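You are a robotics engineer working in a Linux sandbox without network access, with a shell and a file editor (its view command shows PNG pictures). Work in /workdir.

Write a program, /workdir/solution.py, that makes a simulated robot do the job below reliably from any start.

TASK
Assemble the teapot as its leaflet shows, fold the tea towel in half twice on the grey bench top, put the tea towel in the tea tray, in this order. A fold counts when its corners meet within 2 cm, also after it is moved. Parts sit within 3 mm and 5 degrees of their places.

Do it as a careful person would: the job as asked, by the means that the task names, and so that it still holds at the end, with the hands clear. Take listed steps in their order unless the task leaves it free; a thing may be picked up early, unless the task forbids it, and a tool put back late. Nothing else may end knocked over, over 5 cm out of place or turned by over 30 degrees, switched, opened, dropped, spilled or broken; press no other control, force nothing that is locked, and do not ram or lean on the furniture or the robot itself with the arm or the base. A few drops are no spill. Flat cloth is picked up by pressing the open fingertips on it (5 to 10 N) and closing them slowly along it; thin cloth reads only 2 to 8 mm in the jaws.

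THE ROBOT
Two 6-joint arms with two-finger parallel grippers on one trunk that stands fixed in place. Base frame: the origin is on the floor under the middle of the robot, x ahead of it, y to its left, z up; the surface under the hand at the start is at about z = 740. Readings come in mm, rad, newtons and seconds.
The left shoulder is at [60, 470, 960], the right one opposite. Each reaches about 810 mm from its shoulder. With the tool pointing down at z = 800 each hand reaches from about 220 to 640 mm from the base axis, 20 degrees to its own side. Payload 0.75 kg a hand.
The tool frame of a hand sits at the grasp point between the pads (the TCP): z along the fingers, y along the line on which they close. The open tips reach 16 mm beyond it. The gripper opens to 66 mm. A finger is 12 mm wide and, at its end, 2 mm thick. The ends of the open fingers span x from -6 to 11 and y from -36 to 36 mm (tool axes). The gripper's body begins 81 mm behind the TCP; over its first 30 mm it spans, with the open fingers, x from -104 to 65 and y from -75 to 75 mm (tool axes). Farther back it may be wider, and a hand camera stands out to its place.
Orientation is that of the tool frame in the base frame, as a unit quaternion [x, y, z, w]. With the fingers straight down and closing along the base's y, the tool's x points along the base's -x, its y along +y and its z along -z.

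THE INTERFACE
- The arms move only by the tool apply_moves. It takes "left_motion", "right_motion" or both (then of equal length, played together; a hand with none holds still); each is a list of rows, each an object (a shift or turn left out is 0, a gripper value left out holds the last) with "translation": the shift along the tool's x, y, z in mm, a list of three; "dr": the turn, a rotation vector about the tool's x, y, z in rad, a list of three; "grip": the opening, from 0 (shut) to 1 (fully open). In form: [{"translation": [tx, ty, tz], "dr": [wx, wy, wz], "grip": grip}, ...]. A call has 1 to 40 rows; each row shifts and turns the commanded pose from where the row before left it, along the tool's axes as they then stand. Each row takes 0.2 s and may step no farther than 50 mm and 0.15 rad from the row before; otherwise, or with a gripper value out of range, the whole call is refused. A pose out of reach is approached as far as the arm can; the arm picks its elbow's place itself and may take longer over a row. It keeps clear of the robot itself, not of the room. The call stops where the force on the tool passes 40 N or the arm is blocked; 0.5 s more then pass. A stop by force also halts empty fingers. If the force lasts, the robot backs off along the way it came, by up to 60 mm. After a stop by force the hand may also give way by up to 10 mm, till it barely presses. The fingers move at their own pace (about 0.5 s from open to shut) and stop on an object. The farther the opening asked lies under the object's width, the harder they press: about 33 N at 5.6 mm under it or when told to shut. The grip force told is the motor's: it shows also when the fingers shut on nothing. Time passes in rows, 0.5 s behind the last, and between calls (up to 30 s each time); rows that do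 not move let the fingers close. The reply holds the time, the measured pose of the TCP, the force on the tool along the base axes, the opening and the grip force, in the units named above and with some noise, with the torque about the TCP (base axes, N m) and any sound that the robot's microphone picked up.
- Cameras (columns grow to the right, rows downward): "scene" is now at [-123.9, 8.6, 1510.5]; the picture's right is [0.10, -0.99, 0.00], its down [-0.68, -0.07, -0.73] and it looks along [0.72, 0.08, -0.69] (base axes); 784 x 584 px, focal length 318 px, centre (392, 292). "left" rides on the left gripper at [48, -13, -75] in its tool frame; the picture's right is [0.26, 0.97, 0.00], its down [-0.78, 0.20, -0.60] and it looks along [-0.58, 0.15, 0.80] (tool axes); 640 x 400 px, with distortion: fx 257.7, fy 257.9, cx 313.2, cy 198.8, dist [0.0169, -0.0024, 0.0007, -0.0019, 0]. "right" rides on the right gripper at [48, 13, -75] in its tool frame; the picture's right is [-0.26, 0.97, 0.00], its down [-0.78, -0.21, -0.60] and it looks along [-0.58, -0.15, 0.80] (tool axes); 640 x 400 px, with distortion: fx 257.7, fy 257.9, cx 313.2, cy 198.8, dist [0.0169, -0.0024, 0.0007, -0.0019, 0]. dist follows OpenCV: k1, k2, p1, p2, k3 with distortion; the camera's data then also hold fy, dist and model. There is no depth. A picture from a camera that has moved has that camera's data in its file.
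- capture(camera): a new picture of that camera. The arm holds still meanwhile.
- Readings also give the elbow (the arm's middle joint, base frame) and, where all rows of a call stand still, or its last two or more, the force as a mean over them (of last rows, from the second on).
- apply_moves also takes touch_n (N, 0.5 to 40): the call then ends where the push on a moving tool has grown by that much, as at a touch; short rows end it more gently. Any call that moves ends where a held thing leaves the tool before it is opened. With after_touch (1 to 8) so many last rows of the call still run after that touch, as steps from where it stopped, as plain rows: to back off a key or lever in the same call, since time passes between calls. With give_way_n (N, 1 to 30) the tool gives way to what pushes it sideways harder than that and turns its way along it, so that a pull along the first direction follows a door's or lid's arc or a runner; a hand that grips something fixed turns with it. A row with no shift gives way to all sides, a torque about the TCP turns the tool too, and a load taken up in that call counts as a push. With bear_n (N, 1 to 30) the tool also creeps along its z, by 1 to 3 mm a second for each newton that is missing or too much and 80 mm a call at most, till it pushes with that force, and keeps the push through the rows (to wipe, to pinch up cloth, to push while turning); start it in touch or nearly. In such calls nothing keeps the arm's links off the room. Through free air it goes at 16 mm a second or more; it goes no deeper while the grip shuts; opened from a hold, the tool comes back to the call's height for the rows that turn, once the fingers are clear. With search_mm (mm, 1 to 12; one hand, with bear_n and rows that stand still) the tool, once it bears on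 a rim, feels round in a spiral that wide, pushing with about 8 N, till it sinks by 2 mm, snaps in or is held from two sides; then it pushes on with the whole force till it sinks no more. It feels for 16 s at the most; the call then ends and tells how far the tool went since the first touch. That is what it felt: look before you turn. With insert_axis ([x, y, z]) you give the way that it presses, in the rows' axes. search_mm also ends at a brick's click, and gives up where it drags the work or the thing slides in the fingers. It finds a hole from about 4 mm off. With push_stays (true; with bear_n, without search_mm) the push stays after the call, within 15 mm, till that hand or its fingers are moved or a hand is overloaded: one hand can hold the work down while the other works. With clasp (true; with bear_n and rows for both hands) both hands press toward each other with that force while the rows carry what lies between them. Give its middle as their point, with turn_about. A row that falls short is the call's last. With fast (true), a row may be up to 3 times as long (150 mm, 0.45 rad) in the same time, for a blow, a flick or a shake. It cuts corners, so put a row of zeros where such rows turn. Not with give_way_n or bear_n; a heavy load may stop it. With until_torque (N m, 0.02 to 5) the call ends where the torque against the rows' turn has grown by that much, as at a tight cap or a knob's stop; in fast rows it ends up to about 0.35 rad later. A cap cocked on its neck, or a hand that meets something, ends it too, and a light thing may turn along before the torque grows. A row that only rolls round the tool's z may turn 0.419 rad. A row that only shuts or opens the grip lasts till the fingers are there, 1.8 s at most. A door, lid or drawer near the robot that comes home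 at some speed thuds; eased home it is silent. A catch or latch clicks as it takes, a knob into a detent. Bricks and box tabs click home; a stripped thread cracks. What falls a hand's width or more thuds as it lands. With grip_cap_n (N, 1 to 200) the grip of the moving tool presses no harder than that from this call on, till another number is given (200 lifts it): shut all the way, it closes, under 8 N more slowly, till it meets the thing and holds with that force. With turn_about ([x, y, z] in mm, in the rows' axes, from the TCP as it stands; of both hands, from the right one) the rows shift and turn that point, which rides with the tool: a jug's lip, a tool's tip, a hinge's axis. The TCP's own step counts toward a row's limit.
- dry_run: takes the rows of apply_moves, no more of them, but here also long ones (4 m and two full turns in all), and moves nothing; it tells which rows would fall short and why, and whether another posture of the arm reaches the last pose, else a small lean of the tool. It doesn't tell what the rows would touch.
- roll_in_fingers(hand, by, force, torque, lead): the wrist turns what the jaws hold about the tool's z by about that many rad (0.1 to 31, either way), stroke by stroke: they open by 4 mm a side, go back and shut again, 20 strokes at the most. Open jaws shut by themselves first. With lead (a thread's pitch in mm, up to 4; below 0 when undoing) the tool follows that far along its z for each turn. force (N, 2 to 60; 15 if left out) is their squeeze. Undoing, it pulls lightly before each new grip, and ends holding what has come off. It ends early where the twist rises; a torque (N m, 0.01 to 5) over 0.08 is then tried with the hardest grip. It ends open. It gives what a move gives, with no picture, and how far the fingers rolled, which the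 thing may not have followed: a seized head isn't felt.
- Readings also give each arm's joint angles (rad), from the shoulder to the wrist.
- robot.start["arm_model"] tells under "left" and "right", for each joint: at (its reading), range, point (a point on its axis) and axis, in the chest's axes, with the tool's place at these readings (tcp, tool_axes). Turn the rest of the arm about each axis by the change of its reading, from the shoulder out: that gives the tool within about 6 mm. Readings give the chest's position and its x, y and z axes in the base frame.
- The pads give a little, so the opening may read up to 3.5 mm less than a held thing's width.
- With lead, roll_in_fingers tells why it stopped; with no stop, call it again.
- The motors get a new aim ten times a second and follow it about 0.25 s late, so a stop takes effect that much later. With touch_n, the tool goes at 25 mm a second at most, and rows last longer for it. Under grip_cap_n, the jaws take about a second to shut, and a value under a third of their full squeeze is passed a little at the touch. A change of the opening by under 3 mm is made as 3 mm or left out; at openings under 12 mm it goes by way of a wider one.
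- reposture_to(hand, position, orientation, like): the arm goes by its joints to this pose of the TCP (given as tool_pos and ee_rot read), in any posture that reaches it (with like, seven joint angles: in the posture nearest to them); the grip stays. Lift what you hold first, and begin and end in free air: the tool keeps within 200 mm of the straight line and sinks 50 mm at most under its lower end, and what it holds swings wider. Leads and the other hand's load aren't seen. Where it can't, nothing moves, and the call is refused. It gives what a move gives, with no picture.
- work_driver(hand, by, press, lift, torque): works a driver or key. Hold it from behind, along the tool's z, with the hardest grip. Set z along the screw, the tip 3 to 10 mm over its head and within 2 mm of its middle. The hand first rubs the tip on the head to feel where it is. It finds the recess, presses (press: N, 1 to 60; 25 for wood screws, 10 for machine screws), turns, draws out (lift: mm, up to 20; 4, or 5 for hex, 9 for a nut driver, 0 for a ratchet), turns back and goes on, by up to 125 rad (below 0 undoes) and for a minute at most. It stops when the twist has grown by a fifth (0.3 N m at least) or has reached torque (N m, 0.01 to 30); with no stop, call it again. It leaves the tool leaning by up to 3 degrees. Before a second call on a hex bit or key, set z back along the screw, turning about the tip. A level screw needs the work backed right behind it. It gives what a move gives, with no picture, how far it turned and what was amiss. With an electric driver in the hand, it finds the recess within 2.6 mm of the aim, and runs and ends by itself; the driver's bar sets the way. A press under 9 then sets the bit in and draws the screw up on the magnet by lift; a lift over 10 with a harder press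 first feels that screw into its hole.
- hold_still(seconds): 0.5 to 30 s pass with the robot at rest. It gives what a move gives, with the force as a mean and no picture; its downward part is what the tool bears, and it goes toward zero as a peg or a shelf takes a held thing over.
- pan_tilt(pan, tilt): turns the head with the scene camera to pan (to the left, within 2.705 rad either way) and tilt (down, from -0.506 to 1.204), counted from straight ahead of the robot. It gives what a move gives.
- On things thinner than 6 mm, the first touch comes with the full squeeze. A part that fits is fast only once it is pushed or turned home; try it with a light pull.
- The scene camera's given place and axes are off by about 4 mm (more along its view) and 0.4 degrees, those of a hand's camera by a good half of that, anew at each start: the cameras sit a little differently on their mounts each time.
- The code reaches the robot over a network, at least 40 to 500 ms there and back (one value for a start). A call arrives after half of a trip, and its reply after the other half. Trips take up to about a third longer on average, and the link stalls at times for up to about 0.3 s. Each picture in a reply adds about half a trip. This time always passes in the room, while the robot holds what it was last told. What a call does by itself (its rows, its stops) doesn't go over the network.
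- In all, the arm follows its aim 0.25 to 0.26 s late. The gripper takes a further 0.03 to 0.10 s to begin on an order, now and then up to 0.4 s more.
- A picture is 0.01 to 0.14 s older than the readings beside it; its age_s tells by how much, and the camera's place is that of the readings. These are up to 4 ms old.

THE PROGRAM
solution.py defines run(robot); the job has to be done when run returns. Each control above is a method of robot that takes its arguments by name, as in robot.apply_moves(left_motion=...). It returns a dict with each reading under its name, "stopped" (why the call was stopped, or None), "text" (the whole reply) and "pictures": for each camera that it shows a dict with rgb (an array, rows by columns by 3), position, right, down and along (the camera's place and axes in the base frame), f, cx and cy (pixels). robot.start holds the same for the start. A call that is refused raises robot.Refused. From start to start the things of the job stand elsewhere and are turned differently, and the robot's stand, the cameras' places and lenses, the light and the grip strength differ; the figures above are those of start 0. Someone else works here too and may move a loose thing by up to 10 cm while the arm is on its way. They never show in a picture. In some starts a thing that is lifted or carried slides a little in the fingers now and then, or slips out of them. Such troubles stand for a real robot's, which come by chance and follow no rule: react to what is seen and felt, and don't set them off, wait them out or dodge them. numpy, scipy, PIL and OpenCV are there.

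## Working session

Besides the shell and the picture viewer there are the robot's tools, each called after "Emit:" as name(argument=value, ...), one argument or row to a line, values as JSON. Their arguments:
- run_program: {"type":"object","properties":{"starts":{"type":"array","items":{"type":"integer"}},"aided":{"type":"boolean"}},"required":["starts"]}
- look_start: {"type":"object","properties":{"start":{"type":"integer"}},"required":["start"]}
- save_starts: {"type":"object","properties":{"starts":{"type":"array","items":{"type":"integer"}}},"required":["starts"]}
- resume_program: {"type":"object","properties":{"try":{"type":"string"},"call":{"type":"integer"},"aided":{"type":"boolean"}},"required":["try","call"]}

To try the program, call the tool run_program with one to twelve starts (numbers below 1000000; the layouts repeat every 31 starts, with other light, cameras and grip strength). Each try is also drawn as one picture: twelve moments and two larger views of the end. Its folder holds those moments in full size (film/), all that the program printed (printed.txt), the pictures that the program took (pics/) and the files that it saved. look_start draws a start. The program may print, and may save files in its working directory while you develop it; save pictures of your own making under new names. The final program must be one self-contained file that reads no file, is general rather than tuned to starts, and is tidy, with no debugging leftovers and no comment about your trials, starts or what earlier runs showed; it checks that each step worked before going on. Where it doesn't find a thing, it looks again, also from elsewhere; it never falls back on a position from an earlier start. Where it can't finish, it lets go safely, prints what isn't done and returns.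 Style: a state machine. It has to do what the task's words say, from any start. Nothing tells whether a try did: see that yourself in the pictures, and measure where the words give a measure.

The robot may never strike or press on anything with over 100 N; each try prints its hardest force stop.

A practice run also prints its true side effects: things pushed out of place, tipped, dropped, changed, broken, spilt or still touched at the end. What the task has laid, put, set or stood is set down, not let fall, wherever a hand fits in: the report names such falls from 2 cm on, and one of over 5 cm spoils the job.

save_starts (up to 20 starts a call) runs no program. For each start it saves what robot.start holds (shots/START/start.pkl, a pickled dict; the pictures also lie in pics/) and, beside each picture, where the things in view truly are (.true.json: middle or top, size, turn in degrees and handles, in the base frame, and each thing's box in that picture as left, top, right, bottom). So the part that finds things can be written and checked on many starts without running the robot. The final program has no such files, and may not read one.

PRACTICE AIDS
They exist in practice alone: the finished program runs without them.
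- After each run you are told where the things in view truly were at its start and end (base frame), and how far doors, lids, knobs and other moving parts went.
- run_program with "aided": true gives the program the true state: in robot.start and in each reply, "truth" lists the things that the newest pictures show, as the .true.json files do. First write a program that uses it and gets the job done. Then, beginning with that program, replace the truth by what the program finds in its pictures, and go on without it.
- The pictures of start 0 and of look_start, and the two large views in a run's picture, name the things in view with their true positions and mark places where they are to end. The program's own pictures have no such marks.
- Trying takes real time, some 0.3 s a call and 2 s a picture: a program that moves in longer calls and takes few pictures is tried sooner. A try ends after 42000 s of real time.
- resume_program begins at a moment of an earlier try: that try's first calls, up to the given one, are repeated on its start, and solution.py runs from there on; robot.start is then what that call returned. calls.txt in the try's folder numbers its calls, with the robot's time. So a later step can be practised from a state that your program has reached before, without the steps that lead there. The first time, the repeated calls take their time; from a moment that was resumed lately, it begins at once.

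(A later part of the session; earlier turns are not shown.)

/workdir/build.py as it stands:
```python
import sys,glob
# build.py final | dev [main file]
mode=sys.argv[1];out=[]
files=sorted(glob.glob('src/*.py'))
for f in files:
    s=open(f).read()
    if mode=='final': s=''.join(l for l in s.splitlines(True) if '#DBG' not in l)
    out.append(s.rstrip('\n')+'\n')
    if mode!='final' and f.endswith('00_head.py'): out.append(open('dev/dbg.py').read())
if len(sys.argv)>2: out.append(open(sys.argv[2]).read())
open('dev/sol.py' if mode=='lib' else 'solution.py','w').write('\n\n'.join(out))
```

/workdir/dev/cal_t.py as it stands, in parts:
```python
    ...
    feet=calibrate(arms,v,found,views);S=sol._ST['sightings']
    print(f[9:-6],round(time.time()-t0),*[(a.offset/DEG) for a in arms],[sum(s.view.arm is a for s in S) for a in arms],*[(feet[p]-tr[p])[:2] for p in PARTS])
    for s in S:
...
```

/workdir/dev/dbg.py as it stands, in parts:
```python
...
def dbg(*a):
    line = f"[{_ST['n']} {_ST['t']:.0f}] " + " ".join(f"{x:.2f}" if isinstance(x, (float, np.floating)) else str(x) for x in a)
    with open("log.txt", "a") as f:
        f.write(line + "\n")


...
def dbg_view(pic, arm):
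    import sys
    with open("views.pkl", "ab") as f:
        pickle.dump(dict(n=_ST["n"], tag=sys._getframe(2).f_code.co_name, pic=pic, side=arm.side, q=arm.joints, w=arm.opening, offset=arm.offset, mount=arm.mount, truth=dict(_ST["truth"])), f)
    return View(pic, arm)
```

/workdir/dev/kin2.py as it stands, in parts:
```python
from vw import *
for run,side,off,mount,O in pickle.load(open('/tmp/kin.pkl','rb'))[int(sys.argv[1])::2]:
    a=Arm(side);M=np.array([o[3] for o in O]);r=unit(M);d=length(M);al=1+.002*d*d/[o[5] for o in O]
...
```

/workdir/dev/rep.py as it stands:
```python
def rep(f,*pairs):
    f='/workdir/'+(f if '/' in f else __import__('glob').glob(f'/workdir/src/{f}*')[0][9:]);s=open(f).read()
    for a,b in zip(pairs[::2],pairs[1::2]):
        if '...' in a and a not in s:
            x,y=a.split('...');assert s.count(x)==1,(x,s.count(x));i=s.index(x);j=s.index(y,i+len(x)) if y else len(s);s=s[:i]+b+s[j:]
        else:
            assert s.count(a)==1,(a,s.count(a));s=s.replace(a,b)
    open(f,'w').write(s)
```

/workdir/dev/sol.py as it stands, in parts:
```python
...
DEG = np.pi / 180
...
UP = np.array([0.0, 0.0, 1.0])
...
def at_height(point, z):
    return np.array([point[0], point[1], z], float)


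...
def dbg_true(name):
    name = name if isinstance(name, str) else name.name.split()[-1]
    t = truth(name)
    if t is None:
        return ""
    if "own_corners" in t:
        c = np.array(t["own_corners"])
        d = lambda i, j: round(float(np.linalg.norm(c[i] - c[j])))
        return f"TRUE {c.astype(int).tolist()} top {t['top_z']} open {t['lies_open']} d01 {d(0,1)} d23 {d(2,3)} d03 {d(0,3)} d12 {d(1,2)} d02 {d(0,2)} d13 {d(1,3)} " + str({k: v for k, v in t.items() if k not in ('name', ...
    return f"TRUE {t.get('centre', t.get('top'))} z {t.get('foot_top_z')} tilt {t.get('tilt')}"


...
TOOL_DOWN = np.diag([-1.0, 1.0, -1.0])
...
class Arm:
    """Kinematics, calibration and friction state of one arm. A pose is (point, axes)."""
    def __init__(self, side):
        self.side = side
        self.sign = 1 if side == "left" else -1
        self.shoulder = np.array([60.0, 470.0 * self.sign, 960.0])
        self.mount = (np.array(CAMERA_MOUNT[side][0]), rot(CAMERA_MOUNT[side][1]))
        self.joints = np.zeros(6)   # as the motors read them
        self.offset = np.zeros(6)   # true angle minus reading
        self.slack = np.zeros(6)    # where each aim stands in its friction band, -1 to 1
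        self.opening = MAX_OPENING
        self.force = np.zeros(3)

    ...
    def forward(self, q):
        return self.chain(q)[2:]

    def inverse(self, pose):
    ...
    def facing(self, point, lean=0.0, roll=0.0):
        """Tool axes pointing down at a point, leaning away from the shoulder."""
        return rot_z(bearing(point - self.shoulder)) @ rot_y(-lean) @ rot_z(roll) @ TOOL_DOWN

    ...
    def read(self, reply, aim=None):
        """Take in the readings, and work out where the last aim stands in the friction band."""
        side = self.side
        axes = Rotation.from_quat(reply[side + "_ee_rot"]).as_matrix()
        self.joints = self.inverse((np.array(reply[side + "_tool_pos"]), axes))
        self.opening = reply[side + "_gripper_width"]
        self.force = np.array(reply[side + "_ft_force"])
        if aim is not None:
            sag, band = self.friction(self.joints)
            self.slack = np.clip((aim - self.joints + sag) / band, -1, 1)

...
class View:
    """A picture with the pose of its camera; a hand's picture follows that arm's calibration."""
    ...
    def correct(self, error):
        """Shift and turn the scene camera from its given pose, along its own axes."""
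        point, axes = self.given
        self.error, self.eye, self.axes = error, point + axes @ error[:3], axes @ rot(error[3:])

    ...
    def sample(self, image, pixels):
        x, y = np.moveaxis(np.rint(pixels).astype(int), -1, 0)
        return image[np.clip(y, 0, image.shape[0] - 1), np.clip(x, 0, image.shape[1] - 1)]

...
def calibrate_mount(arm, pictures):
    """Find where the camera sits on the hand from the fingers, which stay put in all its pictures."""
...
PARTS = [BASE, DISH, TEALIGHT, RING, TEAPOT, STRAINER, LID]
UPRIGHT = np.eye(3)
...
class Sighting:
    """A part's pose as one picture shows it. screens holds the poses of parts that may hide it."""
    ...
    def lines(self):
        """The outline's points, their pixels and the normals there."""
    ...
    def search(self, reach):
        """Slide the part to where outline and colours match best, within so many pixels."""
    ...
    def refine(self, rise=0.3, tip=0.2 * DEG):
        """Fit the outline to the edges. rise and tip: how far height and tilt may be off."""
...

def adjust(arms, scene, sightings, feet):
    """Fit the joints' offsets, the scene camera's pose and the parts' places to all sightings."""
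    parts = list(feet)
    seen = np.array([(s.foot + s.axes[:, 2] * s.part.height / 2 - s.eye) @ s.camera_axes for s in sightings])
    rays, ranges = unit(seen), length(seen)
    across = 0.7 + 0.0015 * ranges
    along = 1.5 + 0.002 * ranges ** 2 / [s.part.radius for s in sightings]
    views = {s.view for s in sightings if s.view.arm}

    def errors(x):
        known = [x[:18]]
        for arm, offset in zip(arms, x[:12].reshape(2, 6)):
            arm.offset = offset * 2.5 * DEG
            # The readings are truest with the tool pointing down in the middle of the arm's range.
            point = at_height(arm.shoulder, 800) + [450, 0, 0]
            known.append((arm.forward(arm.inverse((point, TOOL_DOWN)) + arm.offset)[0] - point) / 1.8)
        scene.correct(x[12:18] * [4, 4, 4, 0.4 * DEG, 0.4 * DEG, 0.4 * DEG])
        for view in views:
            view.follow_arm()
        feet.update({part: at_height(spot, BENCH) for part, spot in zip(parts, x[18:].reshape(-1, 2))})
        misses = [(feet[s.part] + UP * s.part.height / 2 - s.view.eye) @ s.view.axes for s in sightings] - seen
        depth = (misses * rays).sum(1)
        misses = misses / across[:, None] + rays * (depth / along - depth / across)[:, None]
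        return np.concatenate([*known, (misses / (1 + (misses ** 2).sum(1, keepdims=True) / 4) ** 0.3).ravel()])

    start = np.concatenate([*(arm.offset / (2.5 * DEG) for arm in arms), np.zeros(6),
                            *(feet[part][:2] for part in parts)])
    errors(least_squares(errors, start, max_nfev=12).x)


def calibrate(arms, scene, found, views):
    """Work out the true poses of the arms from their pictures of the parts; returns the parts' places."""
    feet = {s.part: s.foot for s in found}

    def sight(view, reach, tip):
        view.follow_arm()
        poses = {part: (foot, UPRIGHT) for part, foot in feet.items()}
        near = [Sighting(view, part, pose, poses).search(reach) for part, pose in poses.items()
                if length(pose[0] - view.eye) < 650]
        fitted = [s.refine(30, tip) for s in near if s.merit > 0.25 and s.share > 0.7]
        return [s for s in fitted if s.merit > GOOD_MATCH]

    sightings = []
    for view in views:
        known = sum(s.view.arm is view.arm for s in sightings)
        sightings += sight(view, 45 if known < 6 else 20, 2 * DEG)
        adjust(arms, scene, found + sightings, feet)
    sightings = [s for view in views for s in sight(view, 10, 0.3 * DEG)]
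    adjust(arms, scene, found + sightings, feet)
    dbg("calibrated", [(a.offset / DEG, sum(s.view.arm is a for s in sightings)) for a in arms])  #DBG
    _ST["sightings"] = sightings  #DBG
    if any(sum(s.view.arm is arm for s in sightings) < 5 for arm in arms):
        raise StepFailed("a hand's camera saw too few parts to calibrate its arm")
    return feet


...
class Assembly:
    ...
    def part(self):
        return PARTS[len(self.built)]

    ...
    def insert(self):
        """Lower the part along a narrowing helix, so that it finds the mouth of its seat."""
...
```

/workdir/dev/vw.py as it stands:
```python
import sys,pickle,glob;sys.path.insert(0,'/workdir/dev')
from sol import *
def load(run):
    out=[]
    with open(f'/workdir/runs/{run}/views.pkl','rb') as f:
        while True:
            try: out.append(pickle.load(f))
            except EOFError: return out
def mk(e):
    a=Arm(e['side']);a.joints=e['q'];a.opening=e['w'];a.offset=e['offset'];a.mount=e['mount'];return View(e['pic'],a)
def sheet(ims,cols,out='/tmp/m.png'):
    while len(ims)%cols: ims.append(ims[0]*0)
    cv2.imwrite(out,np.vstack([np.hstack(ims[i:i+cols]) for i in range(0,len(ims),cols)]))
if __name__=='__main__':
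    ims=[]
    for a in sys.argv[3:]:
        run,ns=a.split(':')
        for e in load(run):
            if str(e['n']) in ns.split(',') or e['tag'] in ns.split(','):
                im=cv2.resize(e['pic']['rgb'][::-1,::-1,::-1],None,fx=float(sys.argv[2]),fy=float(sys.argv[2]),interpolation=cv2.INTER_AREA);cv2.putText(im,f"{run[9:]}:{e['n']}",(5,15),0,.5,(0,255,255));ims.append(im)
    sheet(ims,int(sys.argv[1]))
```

View /tmp/m.png

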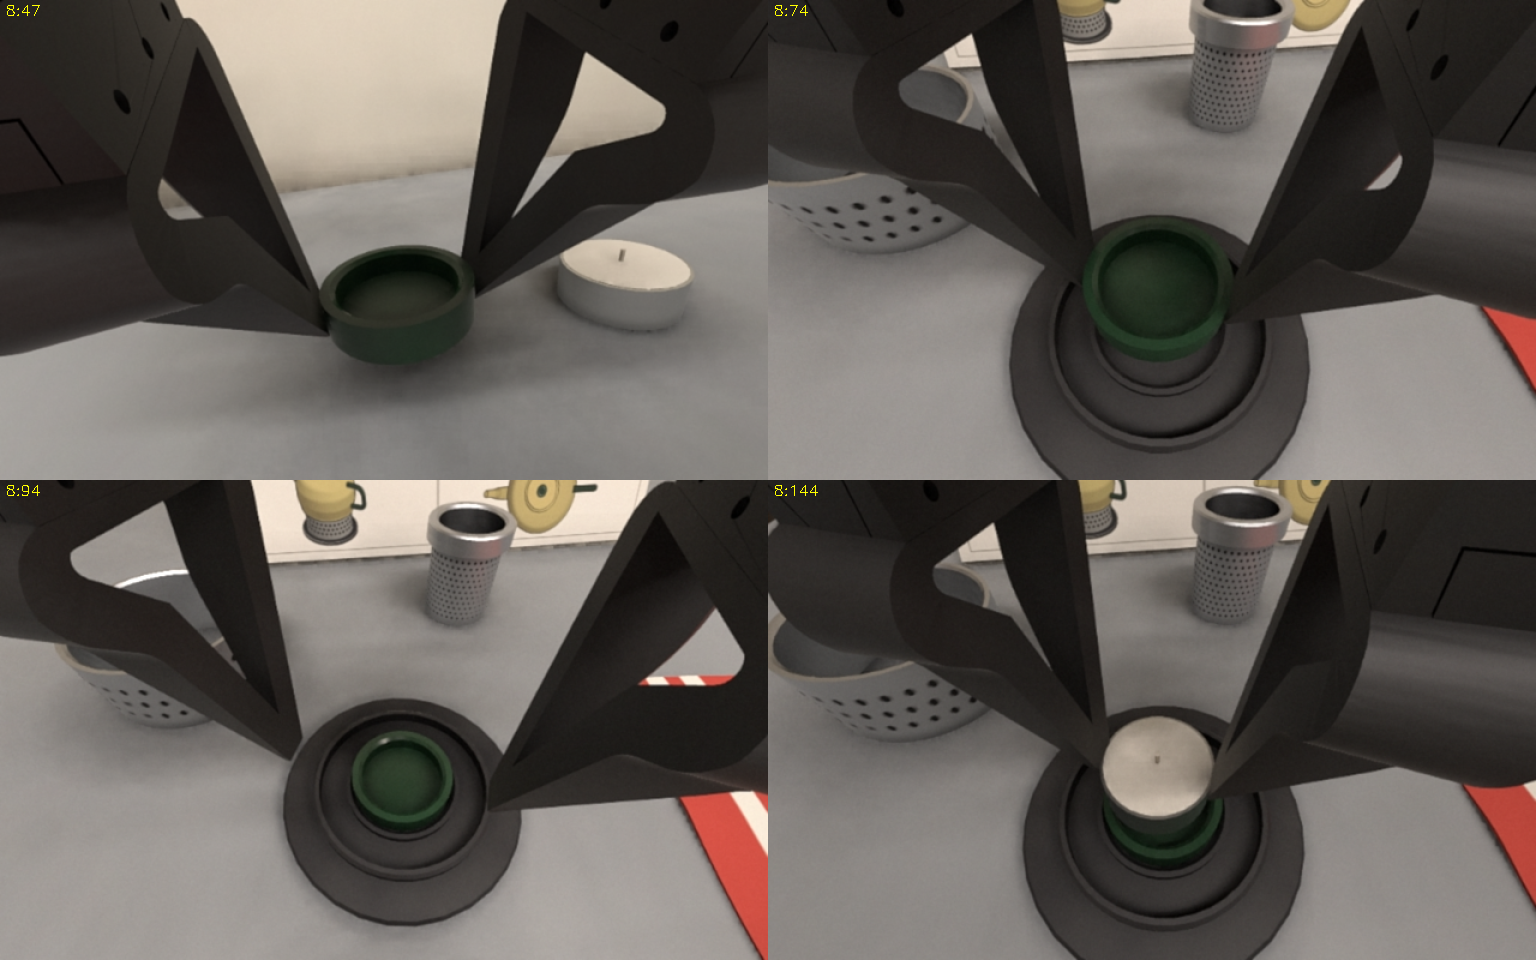

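```bash
cd /workdir && cat > /tmp/e.py <<'EOF'
import sys;sys.path.insert(0,'dev')
from rep import rep
rep('10','''        self.shoulder = np.array([60.0, 470.0 * self.sign, 960.0])
''','''        self.shoulder = self.given_shoulder = np.array([60.0, 470.0 * self.sign, 960.0])
''','''self.inverse((np.array(reply[side + "_tool_pos"]), axes))''','''self.inverse((reply[side + "_tool_pos"] - self.given_shoulder + self.shoulder, axes))''')
rep('40','''    """Fit the joints' offsets, the scene camera's pose and the parts' places to all sightings."""''',
'''    """Fit the joints' offsets, the shoulders, the scene camera's pose and the parts' places to all sightings."""''',
'''    def errors(x):...        for view in views:''','''    arm_spread = np.array([2.5 * DEG] * 6 + [3.0] * 3)

    def errors(x):
        known = [x[:24]]
        for arm, error in zip(arms, x[:18].reshape(2, 9) * arm_spread):
            arm.offset, arm.shoulder = error[:6], arm.given_shoulder + error[6:]
            # The readings are truest with the tool pointing down in the middle of the arm's range.
            point = at_height(arm.shoulder, 800) + [450, 0, 0]
            known.append((arm.forward(arm.inverse((point, TOOL_DOWN)) + arm.offset)[0] - point) / 2.5)
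        scene.correct(x[18:24] * [4, 4, 4, 0.4 * DEG, 0.4 * DEG, 0.4 * DEG])
''','x[18:].reshape(-1, 2)','x[24:].reshape(-1, 2)',
'''    start = np.concatenate([*(arm.offset / (2.5 * DEG) for arm in arms), np.zeros(6),
                            *(feet''','''    start = np.concatenate([*(np.append(arm.offset, arm.shoulder - arm.given_shoulder) / arm_spread for arm in arms),
                            np.zeros(6), *(feet''','[(a.offset / DEG, sum','[(a.offset / DEG, a.shoulder - a.given_shoulder, sum')
rep('dev/dbg.py','offset=arm.offset,','offset=arm.offset, shoulder=arm.shoulder,')
rep('dev/vw.py',"a.mount=e['mount'];","a.mount=e['mount'];a.shoulder=e.get('shoulder',a.shoulder);")
EOF
python /tmp/e.py && python build.py lib && cd dev && sed -e "s/for name,ix in((.*/for name,ix in(('s',[9,10,11]),):/" -e 's/\[int(sys.argv\[1\])::2\]//' kin2.py > kin3.py && cat >> kin3.py <<'EOF'
        a.offset=s.x[:6]*2.5*DEG
        print('      shift',s.x[9:12]*5,[a.forward(a.inverse((pt,TOOL_DOWN))+a.offset)[0]-pt for pt in (at_height(a.shoulder,z)+[r_,0,0] for r_,z in((450,800),(350,800),(450,950),(350,1000)))])
        globals().setdefault('C',{})[run,side]=(a.offset,a.shoulder+s.x[9:12]*5)
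pickle.dump(C,open('/tmp/truecal.pkl','wb'))
EOF
python kin3.py; cd ..; sed -i 's/\*\[(a.offset\/DEG) for a in arms\]/*[(a.shoulder-a.given_shoulder) for a in arms]/; /^    pickle.dump/d' dev/cal_t.py;  (python dev/cal_t.py 0 > /tmp/k0 & python dev/cal_t.py 1 > /tmp/k1; wait; cat /tmp/k0 /tmp/k1)
```

```text
010_start8 left 72
   s 73 [ 0.8 -0.3 -0.1 -2.6  1.4  6. ] [ 0.6  0.2 -0.3] [0.5 1.4]
      shift [ 3.1  1.2 -1.3] [array([-3.3, -1.2,  2.8]), array([-3.2, -1.3,  2.2]), array([-4.2, -2.7,  2.9]), array([-4.5, -4.1,  2.4])]
010_start8 right 16
   s 5 [ 0.6  0.7 -0.8 -2.3 -0.5  1.7] [-0.8  0.8  0.3] [0.3 0.5]
      shift [-4.   3.8  1.4] [array([ 5.8, -1.8, -1.5]), array([ 6.4, -1.7, -1. ]), array([ 5.8, -3.3, -0.7]), array([ 6.2, -4.3,  0.5])]
010_start27 left 27
   s 21 [-0.9  0.9 -0.5  2.8 -1.   4.2] [-0.7 -0.5  0.9] [0.4 1.1]
      shift [-3.5 -2.3  4.6] [array([ 4.8,  0.9, -4.7]), array([ 5.2,  1. , -3.6]), array([ 6.1,  2.6, -4.2]), array([ 6.8,  4.2, -2.6])]
010_start27 right 16
   s 9 [-0.1 -0.3 -0.1  0.4 -0.7  2.9] [-0.6  0.  -0.7] [0.4 0.7]
      shift [-3.1  0.1 -3.7] [array([4. , 0.3, 3.1]), array([4.1, 0.3, 2.5]), array([2.9, 0.6, 3.2]), array([2.6, 0.7, 2.7])]
010_start19 left 17
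   s 17 [-0.2  0.6 -0.9  0.8  0.9 -3.2] [-0.  -0.2  0.3] [0.5 1.2]
      shift [-0.  -1.1  1.4] [array([ 0.9,  0.6, -1.1]), array([ 1.6,  0.6, -0.6]), array([ 0.8,  1.1, -0.2]), array([1.1, 1.5, 0.8])]
010_start19 right 13
   s 7 [-0.3  0.3 -0.1  0.9 -0.   1.9] [0.2 0.1 0.8] [0.5 0.8]
      shift [1.2 0.7 3.8] [array([-0.3, -0. , -2.1]), array([-0.3,  0.1, -1.6]), array([ 0.4,  0.6, -2.1]), array([ 0.6,  1.2, -1.5])]
start11 7 [ 0.9 -0.2  0.2] [-0.5 -0.2  0.2] [14, 10] [ 0.6 -1.3] [-1.1 -1.4] [ 0.2 -2.3] [ 1.8 -0.6] [ 1. -1.] [ 0.5 -0.8] [-1.  -0.9]
start25 7 [-0.4 -1.1  1.5] [1.1 1.4 1.2] [14, 12] [3.3 1.7] [0.8 1.5] [1.2 1.6] [4.1 0.8] [2.7 1.5] [2.1 0.6] [1.1 1. ]
start3 7 [-1.1 -0.5  1. ] [2.4 0.3 0.5] [18, 11] [-1.6 -1.3] [-3.   0.1] [-2.9 -0.3] [-1.2 -2.1] [-1.5 -2.5] [-1.7 -1.2] [-2.6 -1.9]
start6 6 [ 0.7 -0.3 -0.6] [0.7 0.3 0.6] [13, 8] [-2.6 -0. ] [-2.4 -0. ] [-1.2  0.2] [-2.6 -0.5] [-2.4 -0.8] [-2.7 -0.8] [-1.3  0.4]
teapot 12 [54.4 74.2 84.9] [-0.8 -0.3  1. ] [0.1 0.5 0.8]
warmer base 16 [69.5 79.  84.2] [-0.1  0.7  1.5] [0.2 0.6 1. ]
strainer 15 [58.3 68.1 77.1] [-0.2  1.3  1.7] [0.1 0.5 0.7]
warmer ring 15 [61.9 74.7 79.7] [-0.   0.7  1.1] [0.3 0.7 1.5]
candle dish 14 [72.4 76.9 88.2] [-0.2  0.3  0.6] [0.1 0.5 1.3]
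lid 15 [73.6 89.3 95.6] [-0.5  0.2  0.9] [0.2 0.4 1. ]
tealight 13 [77.5 84.9 88. ] [-0.2  0.6  0.9] [0.1 0.4 1.3]
start19 7 [ 0.3 -1.1  1. ] [0.8 0.2 1.3] [14, 12] [ 0.1 -1.3] [0.2 0.6] [ 0.1 -0.3] [ 1.1 -2.7] [-0.4 -1.6] [ 0.2 -1.4] [ 1.4 -0.1]
start27 7 [-0.4 -1.5  2. ] [ 0.8  0.9 -0. ] [13, 16] [ 2.4 -0. ] [1.8 0.1] [1.7 0.1] [3.2 0. ] [ 3.2 -0.3] [3.1 0.4] [1.7 0.2]
start4 6 [ 1.  -1.1 -0.7] [-0.2  0.4 -0.6] [13, 10] [-3.7 -1.9] [-5.2  0.7] [-4.8  1.3] [-2. -2.] [-3.6 -1.6] [-2.3 -0.8] [-3.1 -0.2]
start8 7 [ 0.2  0.3 -1.1] [-0.4  0.5 -0.1] [18, 17] [-2.6  0. ] [ 0.3 -0.9] [ 0.8 -1.1] [-2.4  0. ] [-2.7 -1.9] [-1.8  0.1] [ 1.1 -1.4]
warmer ring 16 [67.8 73.4 79.2] [-0.4  0.6  1.3] [0.3 0.6 1.6]
teapot 10 [63.2 76.1 86.7] [-0.7 -0.2  0.7] [0.3 0.6 1. ]
strainer 16 [62.5 73.4 79.7] [0.2 0.9 1.8] [0.2 0.4 0.8]
warmer base 16 [74.5 80.  83.1] [-0.3  0.4  1. ] [0.1 0.5 1.2]
tealight 19 [79.2 83.4 88.8] [-0.4  0.3  0.7] [0.1 0.3 0.7]
lid 19 [72.3 87.3 95.3] [0.1 0.4 1. ] [0.1 0.4 1.3]
candle dish 17 [69.6 77.1 86.6] [-0.7  0.1  1. ] [0.2 0.4 1.2]
```

```bash
cd /workdir && cat > /tmp/e.py <<'EOF'
import sys;sys.path.insert(0,'dev')
from rep import rep
rep('40','''            point = at_height(arm.shoulder, 800)...        scene.correct(''','''            point = arm.forward(arm.inverse((arm.shoulder + MID_RANGE, TOOL_DOWN)) + arm.offset)[0]
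            known.append(point - arm.given_shoulder - MID_RANGE)
''','[3.0] * 3','[5.0] * 3','def adjust(','''MID_RANGE = np.array([450.0, 0.0, -160.0])


def adjust(''')
EOF
python /tmp/e.py && python build.py lib;  (python dev/cal_t.py 0 > /tmp/k0 & python dev/cal_t.py 1 > /tmp/k1; wait; cat /tmp/k0 /tmp/k1)
```

```text
start11 7 [-1.1  0.5 -1.5] [-0.3 -0.7 -0.3] [14, 10] [-1.5 -0.8] [-1.7 -0.8] [-1.1 -1.6] [-0.7 -0.3] [-0.7 -0.4] [-1.7 -0.2] [-0.7 -0.4]
start25 7 [-5.1 -1.6 -1.2] [-0.3 -0.4 -0.9] [14, 12] [0.5 2.2] [-1.1 -0.1] [-1.  -0.1] [0.8 1.6] [-0.2  1.2] [-1.2  1.3] [-1.1 -0.1]
start3 6 [-2.2  1.  -0.3] [5.8 0.8 2.5] [18, 11] [-1.3 -0.2] [-1.8  0.4] [-1.6  0.6] [-1.2 -0.6] [-1.4 -1.8] [-1.5  0.2] [-1.3 -0.6]
start6 6 [ 2.4  0.3 -1. ] [ 0.6  1.1 -1.6] [13, 8] [-1.5  0.4] [-1.4 -0. ] [-1.5 -0.1] [-1.3 -0.5] [-1.2 -0.3] [-1.9 -0.4] [-1.3  0. ]
teapot 12 [54.6 74.7 85. ] [-0.8 -0.2  0.8] [0.1 0.3 0.6]
warmer base 16 [70.1 78.7 84.2] [-0.   0.6  1.6] [0.1 0.7 1.1]
strainer 15 [58.5 68.2 76.7] [0.4 1.2 1.9] [0.1 0.3 0.6]
warmer ring 15 [62.  74.9 79.7] [0.1 0.8 1.2] [0.3 0.8 1.3]
candle dish 14 [72.5 76.6 88.4] [-0.2  0.3  0.8] [0.1 0.5 0.7]
lid 15 [73.4 89.3 95.6] [-0.3  0.3  1. ] [0.3 0.4 0.8]
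tealight 13 [77.2 85.  87.8] [0.  0.8 1.1] [0.2 0.5 1.1]
start19 7 [-1.7 -1.1 -1.4] [-0.6 -0.2 -0.2] [14, 11] [-0.8 -0.4] [-2.   0.4] [-1.5 -0.2] [-0.8 -1.3] [-1.2 -1.4] [-1.  -0.4] [-0.5  0.5]
start27 7 [-6.  -2.   1.2] [-2.2 -1.6 -1. ] [13, 16] [-0.8  0.6] [-0.3  0. ] [-0.3 -0.4] [-0.4  1.3] [-0.1 -0.5] [-0.6  1.4] [-0.8  0.3]
start4 6 [ 3.1 -1.1 -1.7] [ 3.8 -0.7 -0.9] [14, 10] [-1.7 -0.8] [-2.3  0. ] [-1.7  0.8] [-0.3 -0.4] [-1.6 -0.7] [-1.   0.1] [-0.2 -0.4]
start8 7 [ 2.2  2.6 -3.5] [-4.7 -0.  -1. ] [18, 17] [-1.6  0.9] [-1.6 -0.8] [-1.4 -1.1] [-0.7 -0. ] [-1.5 -0.7] [-1.2  0.4] [-0.9 -1.9]
warmer ring 17 [67.6 72.6 78. ] [-0.   0.8  1.5] [0.3 0.8 1.6]
teapot 10 [63.9 76.2 86.9] [-0.6 -0.   0.6] [0.1 0.5 1.1]
strainer 16 [62.2 73.1 79.8] [0.5 0.9 2.1] [0.2 0.4 0.8]
warmer base 16 [73.9 79.6 83.7] [-0.2  0.4  1.2] [0.2 0.4 1.4]
tealight 19 [79.2 83.4 88.8] [-0.4  0.3  0.6] [0.1 0.3 0.9]
candle dish 17 [69.5 77.9 86.3] [-0.9  0.2  0.7] [0.2 0.5 1. ]
lid 18 [72.2 87.8 95.3] [0.2 0.4 1. ] [0.1 0.4 1.3]
```

```bash
cd /workdir && cat > /tmp/e.py <<'EOF'
import sys;sys.path.insert(0,'dev')
from rep import rep
rep('40','known.append(point - arm.given_shoulder - MID_RANGE)','known.append((point - arm.given_shoulder - MID_RANGE - MID_RANGE_ERROR) / 0.7)',
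'MID_RANGE = np.array([450.0, 0.0, -160.0])','MID_RANGE, MID_RANGE_ERROR = np.array([450.0, 0.0, -160.0]), np.array([1.0, 0.0, 0.3])',
'known = [x[:24]]','known = [x[:25]]','x[24:].reshape','x[25:].reshape','np.zeros(6), *(feet','np.zeros(7), *(feet',
'''        misses = [(feet[s.part] + UP * s.part.height / 2 - s.view.eye) @ s.view.axes for s in sightings] - seen
''','''        misses = [(feet[s.part] + UP * s.part.height / 2 - s.view.eye) @ s.view.axes for s in sightings]
        misses -= seen * (1 + x[24] / 100)
''')
EOF
python /tmp/e.py && python build.py lib;  (python dev/cal_t.py 0 > /tmp/k0 & python dev/cal_t.py 1 > /tmp/k1; wait; cat /tmp/k0 /tmp/k1)
```

```text
start11 7 [ 0.2  0.6 -1.9] [ 0.8 -1.  -0.1] [14, 10] [-1.1 -0.7] [-0.8 -0.9] [-0.2 -1.5] [-0.7 -0.7] [-0.  -0.6] [-1.3 -0.4] [ 0.2 -0.5]
start25 7 [-4.  -1.6 -1.6] [ 0.6 -0.7 -0.9] [14, 12] [1.  2.4] [-0.4 -0.3] [-0.3 -0.4] [1.1 1.7] [0.4 1.2] [-0.7  1.2] [-0.5 -0.2]
start3 7 [-1.   1.  -0.6] [6.7 0.6 2.2] [18, 11] [-0.7  0.2] [-0.9  0.7] [-0.5  0.6] [-0.6 -0.5] [-0.7 -1.5] [-1.   0.6] [-0.1 -0.7]
start6 6 [ 3.6  0.1 -1.3] [ 1.4  1.3 -1.2] [13, 8] [-0.4  0.2] [-0.5 -0.1] [-0.5 -0.2] [-0.5 -0.6] [-0.3 -0.3] [-1.1 -0.5] [-0.3 -0. ]
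teapot 12 [54.9 74.6 85. ] [-0.6  0.   0.8] [0.1 0.3 0.7]
warmer base 16 [70.  78.7 84.2] [0.2 0.7 1.7] [0.1 0.7 1.1]
strainer 15 [58.7 68.3 76.7] [0.5 1.3 2.1] [0.1 0.4 0.7]
warmer ring 15 [61.8 74.3 79.4] [0.2 0.8 1.5] [0.3 0.8 1.4]
candle dish 14 [72.4 76.7 88.3] [-0.2  0.3  0.8] [0.1 0.5 0.7]
lid 15 [73.3 89.3 95.5] [-0.4  0.3  1.1] [0.3 0.4 0.8]
tealight 13 [77.4 84.8 87.8] [0.1 0.8 1. ] [0.2 0.5 1.1]
start19 8 [-0.5 -1.2 -1.9] [ 0.3 -0.4 -0.1] [14, 11] [-0.3 -0. ] [-1.4  0.3] [-0.8 -0.3] [-0.3 -1.1] [-0.6 -1.1] [-0.5 -0.1] [0.1 0.6]
start27 7 [-5.  -2.   1.1] [-1.1 -1.8 -0.5] [13, 16] [-0.2  0.9] [ 0.8 -0.2] [ 0.6 -0.6] [0.1 1.6] [ 0.6 -0.2] [0.  1.6] [0.2 0.2]
start4 7 [ 4.1 -1.  -2. ] [ 4.9 -0.9 -0.7] [13, 10] [-0.8 -0.6] [-1.   0.1] [-0.2  0.8] [ 0.4 -0.2] [-0.7 -0.5] [-0.3  0.3] [ 1.2 -0.5]
start8 7 [ 3.8  2.4 -3.7] [-3.5 -0.3 -0.8] [18, 17] [-0.9  1.2] [-0.7 -0.9] [-0.5 -1.2] [-0.1 -0. ] [-0.6 -0.4] [-0.6  0.8] [ 0.  -1.9]
warmer ring 16 [67.7 73.1 77.9] [0.1 0.8 1.6] [0.4 0.9 1.4]
teapot 10 [63.8 76.4 86.8] [-0.5  0.2  0.8] [0.1 0.5 1.1]
strainer 16 [62.4 73.2 79.6] [0.6 1.1 2. ] [0.1 0.4 1. ]
warmer base 16 [74.6 79.7 83.6] [-0.   0.7  1.4] [0.2 0.4 1.5]
tealight 19 [79.1 83.4 88.9] [-0.5  0.3  0.6] [0.1 0.4 0.9]
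candle dish 17 [70.9 77.9 86.4] [-0.9  0.1  0.7] [0.2 0.6 1.1]
lid 18 [72.2 87.8 95.4] [0.1 0.4 1. ] [0.1 0.4 1.3]
```

```bash
cd /workdir && cat > dev/cal_u.py <<'EOF'
from vw import *
import sol
C=pickle.load(open('/tmp/truecal.pkl','rb'))
for st in (8,19,27):
    d=pickle.load(open(f'/workdir/runs/008_start{st}/d.pkl','rb'));v=View(d['scene']);T={t['name'].split()[-1]:t for t in d['truth']}
    tr={p:at_height(T[p.name.split()[-1]]['centre'],740) for p in PARTS}
    found=[Sighting(v,p,(tr[p],UPRIGHT)).search(8).refine() for p in PARTS]
    arms=[Arm('left'),Arm('right')];views=[]
    for a in arms:
        H=[h for h in d['hand'] if h['side']==a.side];calibrate_mount(a,[h['pic'] for h in H])
        for h in H: a.joints=h['q'];views.append(View(h['pic'],a))
    feet=calibrate(arms,v,found,views)
    for a in arms:
        b=Arm(a.side);b.offset,b.shoulder=C[f'010_start{st}',a.side];out=[]
        for pt,lean in (((290,0,760),0),((430,325*a.sign,770),0),((660,250*a.sign,760),30),((430,325*a.sign,900),0)):
            pt=np.array(pt,float);q=a.inverse((pt,a.facing(pt,lean*DEG)))-a.offset;out.append(b.forward(q+b.offset)[0]-pt)
        print(st,a.side,*out,(a.offset-b.offset)/DEG)
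EOF
cd dev && python cal_u.py
```

```text
8 left [ 0.6 -0.3  0.7] [-0.8  0.1  1.1] [-0.4  0.7  0.8] [-0.3 -0.1  0.9] [-0.2 -0.1 -0.2  0.   0.4 -0.1]
8 right [ 2.1  3.4 -0.8] [ 1.4  2.7 -0.1] [ 1.   0.9 -1.4] [1.9 3.  0.5] [ 0.3 -0.6  0.5 -0.2 -0.1  0.2]
19 left [-0.4  0.8 -1.2] [-0.6  0.1 -0.1] [-0.8 -0.2 -1.7] [ 0.5 -0.3 -0.2] [ 0.1 -0.5 -0.1 -0.   0.3  0.3]
19 right [ 0.9 -0.3  0.7] [-0.2  0.1  1.5] [ 0.1 -0.2  0.3] [0.6 0.5 1.2] [ 0.1 -0.3 -0.2 -0.1  0.3  0. ]
27 left [-0.3  0.7 -1.5] [-0.3 -0.5 -0.3] [-0.5 -0.9 -2.5] [ 0.9 -1.1 -0.4] [ 0.1 -0.5 -0.   0.1  0.1 -0.3]
27 right [ 0.5  2.6 -0.6] [ 0.5  1.3 -1.2] [ 0.3  0.2 -0.2] [-0.2  1.1 -0.8] [ 0.2  0.1  0.4 -0.  -0.3 -0. ]
```

```bash
cd /workdir && cat > dev/fit_t.py <<'EOF'
from vw import *
import re
C=pickle.load(open('/tmp/truecal.pkl','rb'));key=lambda p:p.name.split()[-1]
def cases(runs):
    for run in runs:
        L={}
        for l in open(f'/workdir/runs/{run}/log.txt'):
            m=re.match(r'\[(\d+) \d+\] (seen|hold|SEATED) ([a-z ]+) ',l)
            if m: L[int(m[1])]=(m[2],[p for p in PARTS if p.name==m[3]][0])
        for e in load(run):
            if e['n'] not in L: continue
            if (run,e['side']) in C: e['offset'],e['shoulder']=C[run,e['side']]
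            v=mk(e);tag,p=L[e['n']];T={p:e['truth'][key(p)] for p in PARTS}
            poses={p:(at_height(t['centre'],(sum(t['foot_top_z'])+t['centre'][2])/3-p.height/2),UPRIGHT) for p,t in T.items()}
            yield run,e,v,tag,p,poses,T[p]['tilt']
def crop(s,txt,size=300,dots=True):
    u=s.lines()[1];u=u[s.view.sample(s.view.clear,u)];c=(u.max(0)+u.min(0))/2;k=size/(np.ptp(u,axis=0).max()*1.2);h=size/2
    im=cv2.warpAffine((255*(s.view.rgb[...,::-1]/255)**.6).astype('u1'),np.array([[-k,0,h+k*c[0]],[0,-k,h+k*c[1]]]),(size,size),flags=cv2.INTER_CUBIC)
    for q in u[:len(u)*dots]: cv2.circle(im,tuple(np.rint(h-k*(q-c)).astype(int).tolist()),1,(255,0,255),-1)
    cv2.putText(im,txt,(3,12),0,.45,(0,255,255));return im
if __name__=='__main__':
    ims=[]
    for run,e,v,tag,p,poses,tilt in cases(sys.argv[1:]):
        s=Sighting(v,p,(poses[p][0]+[1.5,-1,0],UPRIGHT),poses if tag!='hold' else None).search(12);f0=s.foot
        s.refine(*{'seen':(1,),'hold':(1,3*DEG),'SEATED':(3,4*DEG)}[tag])
        print(run[9:],e['n'],tag,key(p),tilt,'search',(f0-poses[p][0])[:2],'fit',s.foot-poses[p][0],round(s.tilt/DEG,1),round(s.merit,2),(s.foot-v.tool[0])@v.tool[1] if tag=='hold' else '')
        if tag!='seen': ims.append(crop(s,f"{run[9:]}:{e['n']} {tag}",256))
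    sheet(ims[:36],6)
EOF
cd dev && python fit_t.py 010_start8 010_start27
```

```text
8 34 seen dish 0 search [-0.1  0.2] fit [-0.1  0.1  0.1] 0.0 0.77 
8 47 hold dish 1 search [-1.  -0.1] fit [-0.3 -0.  -0.3] 0.3 0.61 [ 5.8 -0.1 18.1]
8 49 hold dish 1 search [3.2 2.3] fit [1.9 4.  0.2] 0.4 0.56 [ 4.9 -0.6 19.9]
8 60 seen dish 0 search [0.2 1.8] fit [ 0.5  1.3 -0.1] 0.0 0.79 
8 70 hold dish 1 search [0.2 0.7] fit [ 0.5  0.4 -0.6] 0.7 0.72 [ 2.2 -0.3 20.7]
8 72 hold dish 0 search [-1.9 -1. ] fit [-2.  -0.9 -0.3] 2.7 0.67 [ 2.4 -0.5 23.5]
8 74 hold dish 0 search [-0.6 -0.4] fit [-1.  -0.5 -0.5] 2.4 0.6 [ 2.3 -0.1 23.7]
8 78 hold dish 3 search [-2.6  0.6] fit [-2.1  0.7 -0.1] 1.7 0.67 [ 2.9 -0.1 22.4]
8 86 hold dish 6 search [-2.1  0.5] fit [-1.  -0.1  0. ] 0.7 0.56 [ 2.5 -0.1 22.6]
8 94 SEATED dish 0 search [-1.5 -0. ] fit [-1.9 -0.6 -0.3] 2.8 0.82 
8 98 seen tealight 0 search [ 0. -1.] fit [ 0.6  0.2 -0.2] 0.0 0.75 
8 104 seen tealight 0 search [1.3 0.2] fit [0.2 0.2 0.1] 0.0 0.73 
8 115 hold tealight 1 search [ 0.4 -0.5] fit [ 0.3 -0.3  0.2] 0.6 0.7 [ 7.5 -0.  23. ]
8 117 hold tealight 1 search [2.5 3.5] fit [2.  2.3 0.7] 1.7 0.81 [ 7.4 -0.3 23.9]
8 128 seen tealight 0 search [-0.1  0.9] fit [-0.1  0.5 -0.4] 0.0 0.89 
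8 140 hold tealight 0 search [-0.2  0.3] fit [-0.2  0.4 -0.7] 2.8 0.7 [ 3.4 -0.5 25.5]
8 142 hold tealight 1 search [-0.3 -0.8] fit [-0.5 -0.9  0.8] 1.1 0.92 [ 1.9 -0.1 29.5]
8 144 hold tealight 0 search [ 0.2 -0.5] fit [ 0.3 -1.   0.6] 0.7 0.9 [ 1.8 -0.4 29.6]
8 152 SEATED tealight 0 search [-0.3 -0.2] fit [-0.3  0.3  1.6] 0.9 0.93 
8 157 seen ring 0 search [-1.8  0.5] fit [-1.   0.2 -0.4] 0.0 0.67 
8 168 hold ring 0 search [-0.7 -1.6] fit [ 0.1 -1.8 -0.9] 1.7 0.57 [  0.2 -47.5  47.3]
8 170 hold ring 1 search [-1.5  0.1] fit [-0.4 -0.5  0.8] 1.7 0.6 [  1.  -46.3  44.1]
8 172 hold ring 1 search [1.2 0.2] fit [0.8 0.9 0.7] 0.5 0.57 [  0.6 -45.9  44. ]
8 180 SEATED ring 0 search [-1.2  0.9] fit [-0.4  0.5 -1.9] 1.2 0.63 
8 185 seen teapot 0 search [-0.3 -1.8] fit [-0.3 -1.6 -0.3] 0.0 0.86 
8 193 hold teapot 0 search [-1.3 -1.3] fit [-0.4 -0.7 -0.4] 0.4 0.79 [ 4.   0.6 96.9]
8 195 hold teapot 1 search [-0.8 -0.9] fit [-0.9 -1.4  0.3] 0.4 0.75 [ 4.1  0.7 97.2]
8 197 hold teapot 1 search [ 0.2 -0.7] fit [-0.8 -1.5  0.6] 0.5 0.74 [ 4.   0.6 97.2]
8 205 SEATED teapot 0 search [-1.2 -0.9] fit [-0.7 -0.3  0.3] 0.7 0.86 
8 210 seen strainer 0 search [-0.9 -0.1] fit [-0.9  0.4 -0.1] 0.0 0.6 
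8 216 hold strainer 0 search [-0. -0.] fit [-0.3  0.2 -0.2] 0.2 0.58 [ 1.7  0.3 70.2]
8 218 hold strainer 1 search [-1.9 -1. ] fit [-1.1 -0.9 -0.5] 1.3 0.67 [ 2.   0.6 69.7]
8 220 hold strainer 1 search [-1.9 -1.4] fit [-1.4 -1.  -0.4] 1.2 0.62 [ 2.1  0.4 69.7]
8 229 SEATED strainer 0 search [-0.4 -1.3] fit [-0.7 -1.3 -0.9] 0.2 0.64 
8 233 seen lid 0 search [-0.2  0.4] fit [-0.1  0.3  0.2] 0.0 0.93 
8 245 hold lid 0 search [-1.4  0.3] fit [-0.8  0.3  0.3] 0.8 0.92 [ 3.9 -0.2 32.5]
8 247 hold lid 1 search [1.4 2.6] fit [1.3 1.9 1.2] 1.6 0.87 [ 3.7 -0.4 33.4]
8 258 seen lid 0 search [ 0.7 -0.1] fit [ 0.9  0.1 -0.5] 0.0 0.92 
8 267 hold lid 0 search [-0.6  0.2] fit [-0.1 -0.2 -1. ] 0.7 0.81 [ 4.1  0.2 35.7]
8 269 hold lid 1 search [-2.2 -0.6] fit [-2.1 -0.8 -0.2] 1.8 0.58 [ 3.6  0.9 38.2]
8 271 hold lid 1 search [-1.2 -0.3] fit [-1.1 -0.2  0.1] 1.6 0.8 [ 3.9  0.3 37.8]
8 277 hold lid 1 search [-1.3 -0.7] fit [-0.9 -0.9  0.6] 0.8 0.68 [ 4.5 -0.1 38.4]
8 281 hold lid 1 search [-1.2  0.2] fit [-1.2 -0.1  0.2] 1.5 0.74 [ 5.  -0.3 38.9]
27 34 seen dish 0 search [-1.1 -0. ] fit [-0.6 -0.   0.3] 0.0 0.78 
27 46 hold dish 0 search [-1.8  0.7] fit [-0.4  0.7  0.5] 2.2 0.7 [ 5.9 -0.  20.2]
27 48 hold dish 1 search [-1.1 -0.6] fit [-0.7 -0.4 -0.6] 0.5 0.68 [ 6.5  0.1 19. ]
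27 59 seen dish 0 search [-0.1  0.9] fit [ 0.2  0.4 -0. ] 0.0 0.81 
27 72 hold dish 0 search [-0.3 -0.1] fit [-0.2 -0.3 -0.4] 1.1 0.59 [ 4.4  0.2 19.4]
27 74 hold dish 0 search [-1.   0.2] fit [-0.3  0.4 -0.5] 1.6 0.54 [ 4.9  0.5 18.1]
27 76 hold dish 0 search [-0.7 -0.2] fit [-0.5 -0.3 -0.3] 1.3 0.43 [ 4.9 -0.1 17.7]
27 83 hold dish 1 search [-1.8  0.4] fit [-2.1 -0.1 -0.3] 1.9 0.48 [ 5.5 -0.7 17.6]
27 90 SEATED dish 7 search [-1.4 -0.9] fit [-1.4 -0.6  0.3] 1.4 0.72 
27 94 seen tealight 0 search [-6.   4.8] fit [-5.5  3.7 -0. ] 0.0 0.31 
27 100 seen tealight 0 search [0.5 0.5] fit [1.1 0.1 0.2] 0.0 0.76 
27 108 hold tealight 0 search [0.6 0.4] fit [-0.1  0.2  0.8] 0.3 0.69 [ 6.1  0.1 20.8]
27 110 hold tealight 0 search [-0.3 -0.8] fit [-0.5 -0.7 -0.3] 1.5 0.68 [ 6.9 -0.  19.7]
27 121 seen tealight 0 search [ 1.9 -0.5] fit [ 1.  -0.5  0.1] 0.0 0.76 
27 132 hold tealight 0 search [0.6 1.1] fit [0.6 0.6 0.6] 1.3 0.46 [ 5.1  0.3 22. ]
27 134 hold tealight 1 search [1.  0.6] fit [0.5 0.2 0.8] 1.6 0.88 [ 5.4 -0.3 20.3]
27 136 hold tealight 0 search [ 0.5 -0.1] fit [ 0.5 -0.9  0.5] 1.7 0.79 [ 4.9 -0.6 20.2]
27 140 hold tealight 0 search [-0.4 -0.6] fit [-0.2 -1.   0.3] 1.6 0.77 [ 4.6 -0.5 20.2]
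27 150 SEATED tealight 0 search [-0.7  0.1] fit [-0.  -0.3  0.3] 0.2 0.91 
27 155 seen ring 0 search [-1.8  0.5] fit [-1.   0.5  0.3] 0.0 0.61 
27 164 hold ring 0 search [0.2 1.3] fit [-0.9  0.7 -0. ] 1.2 0.38 [  4.5 -46.4  38.3]
```

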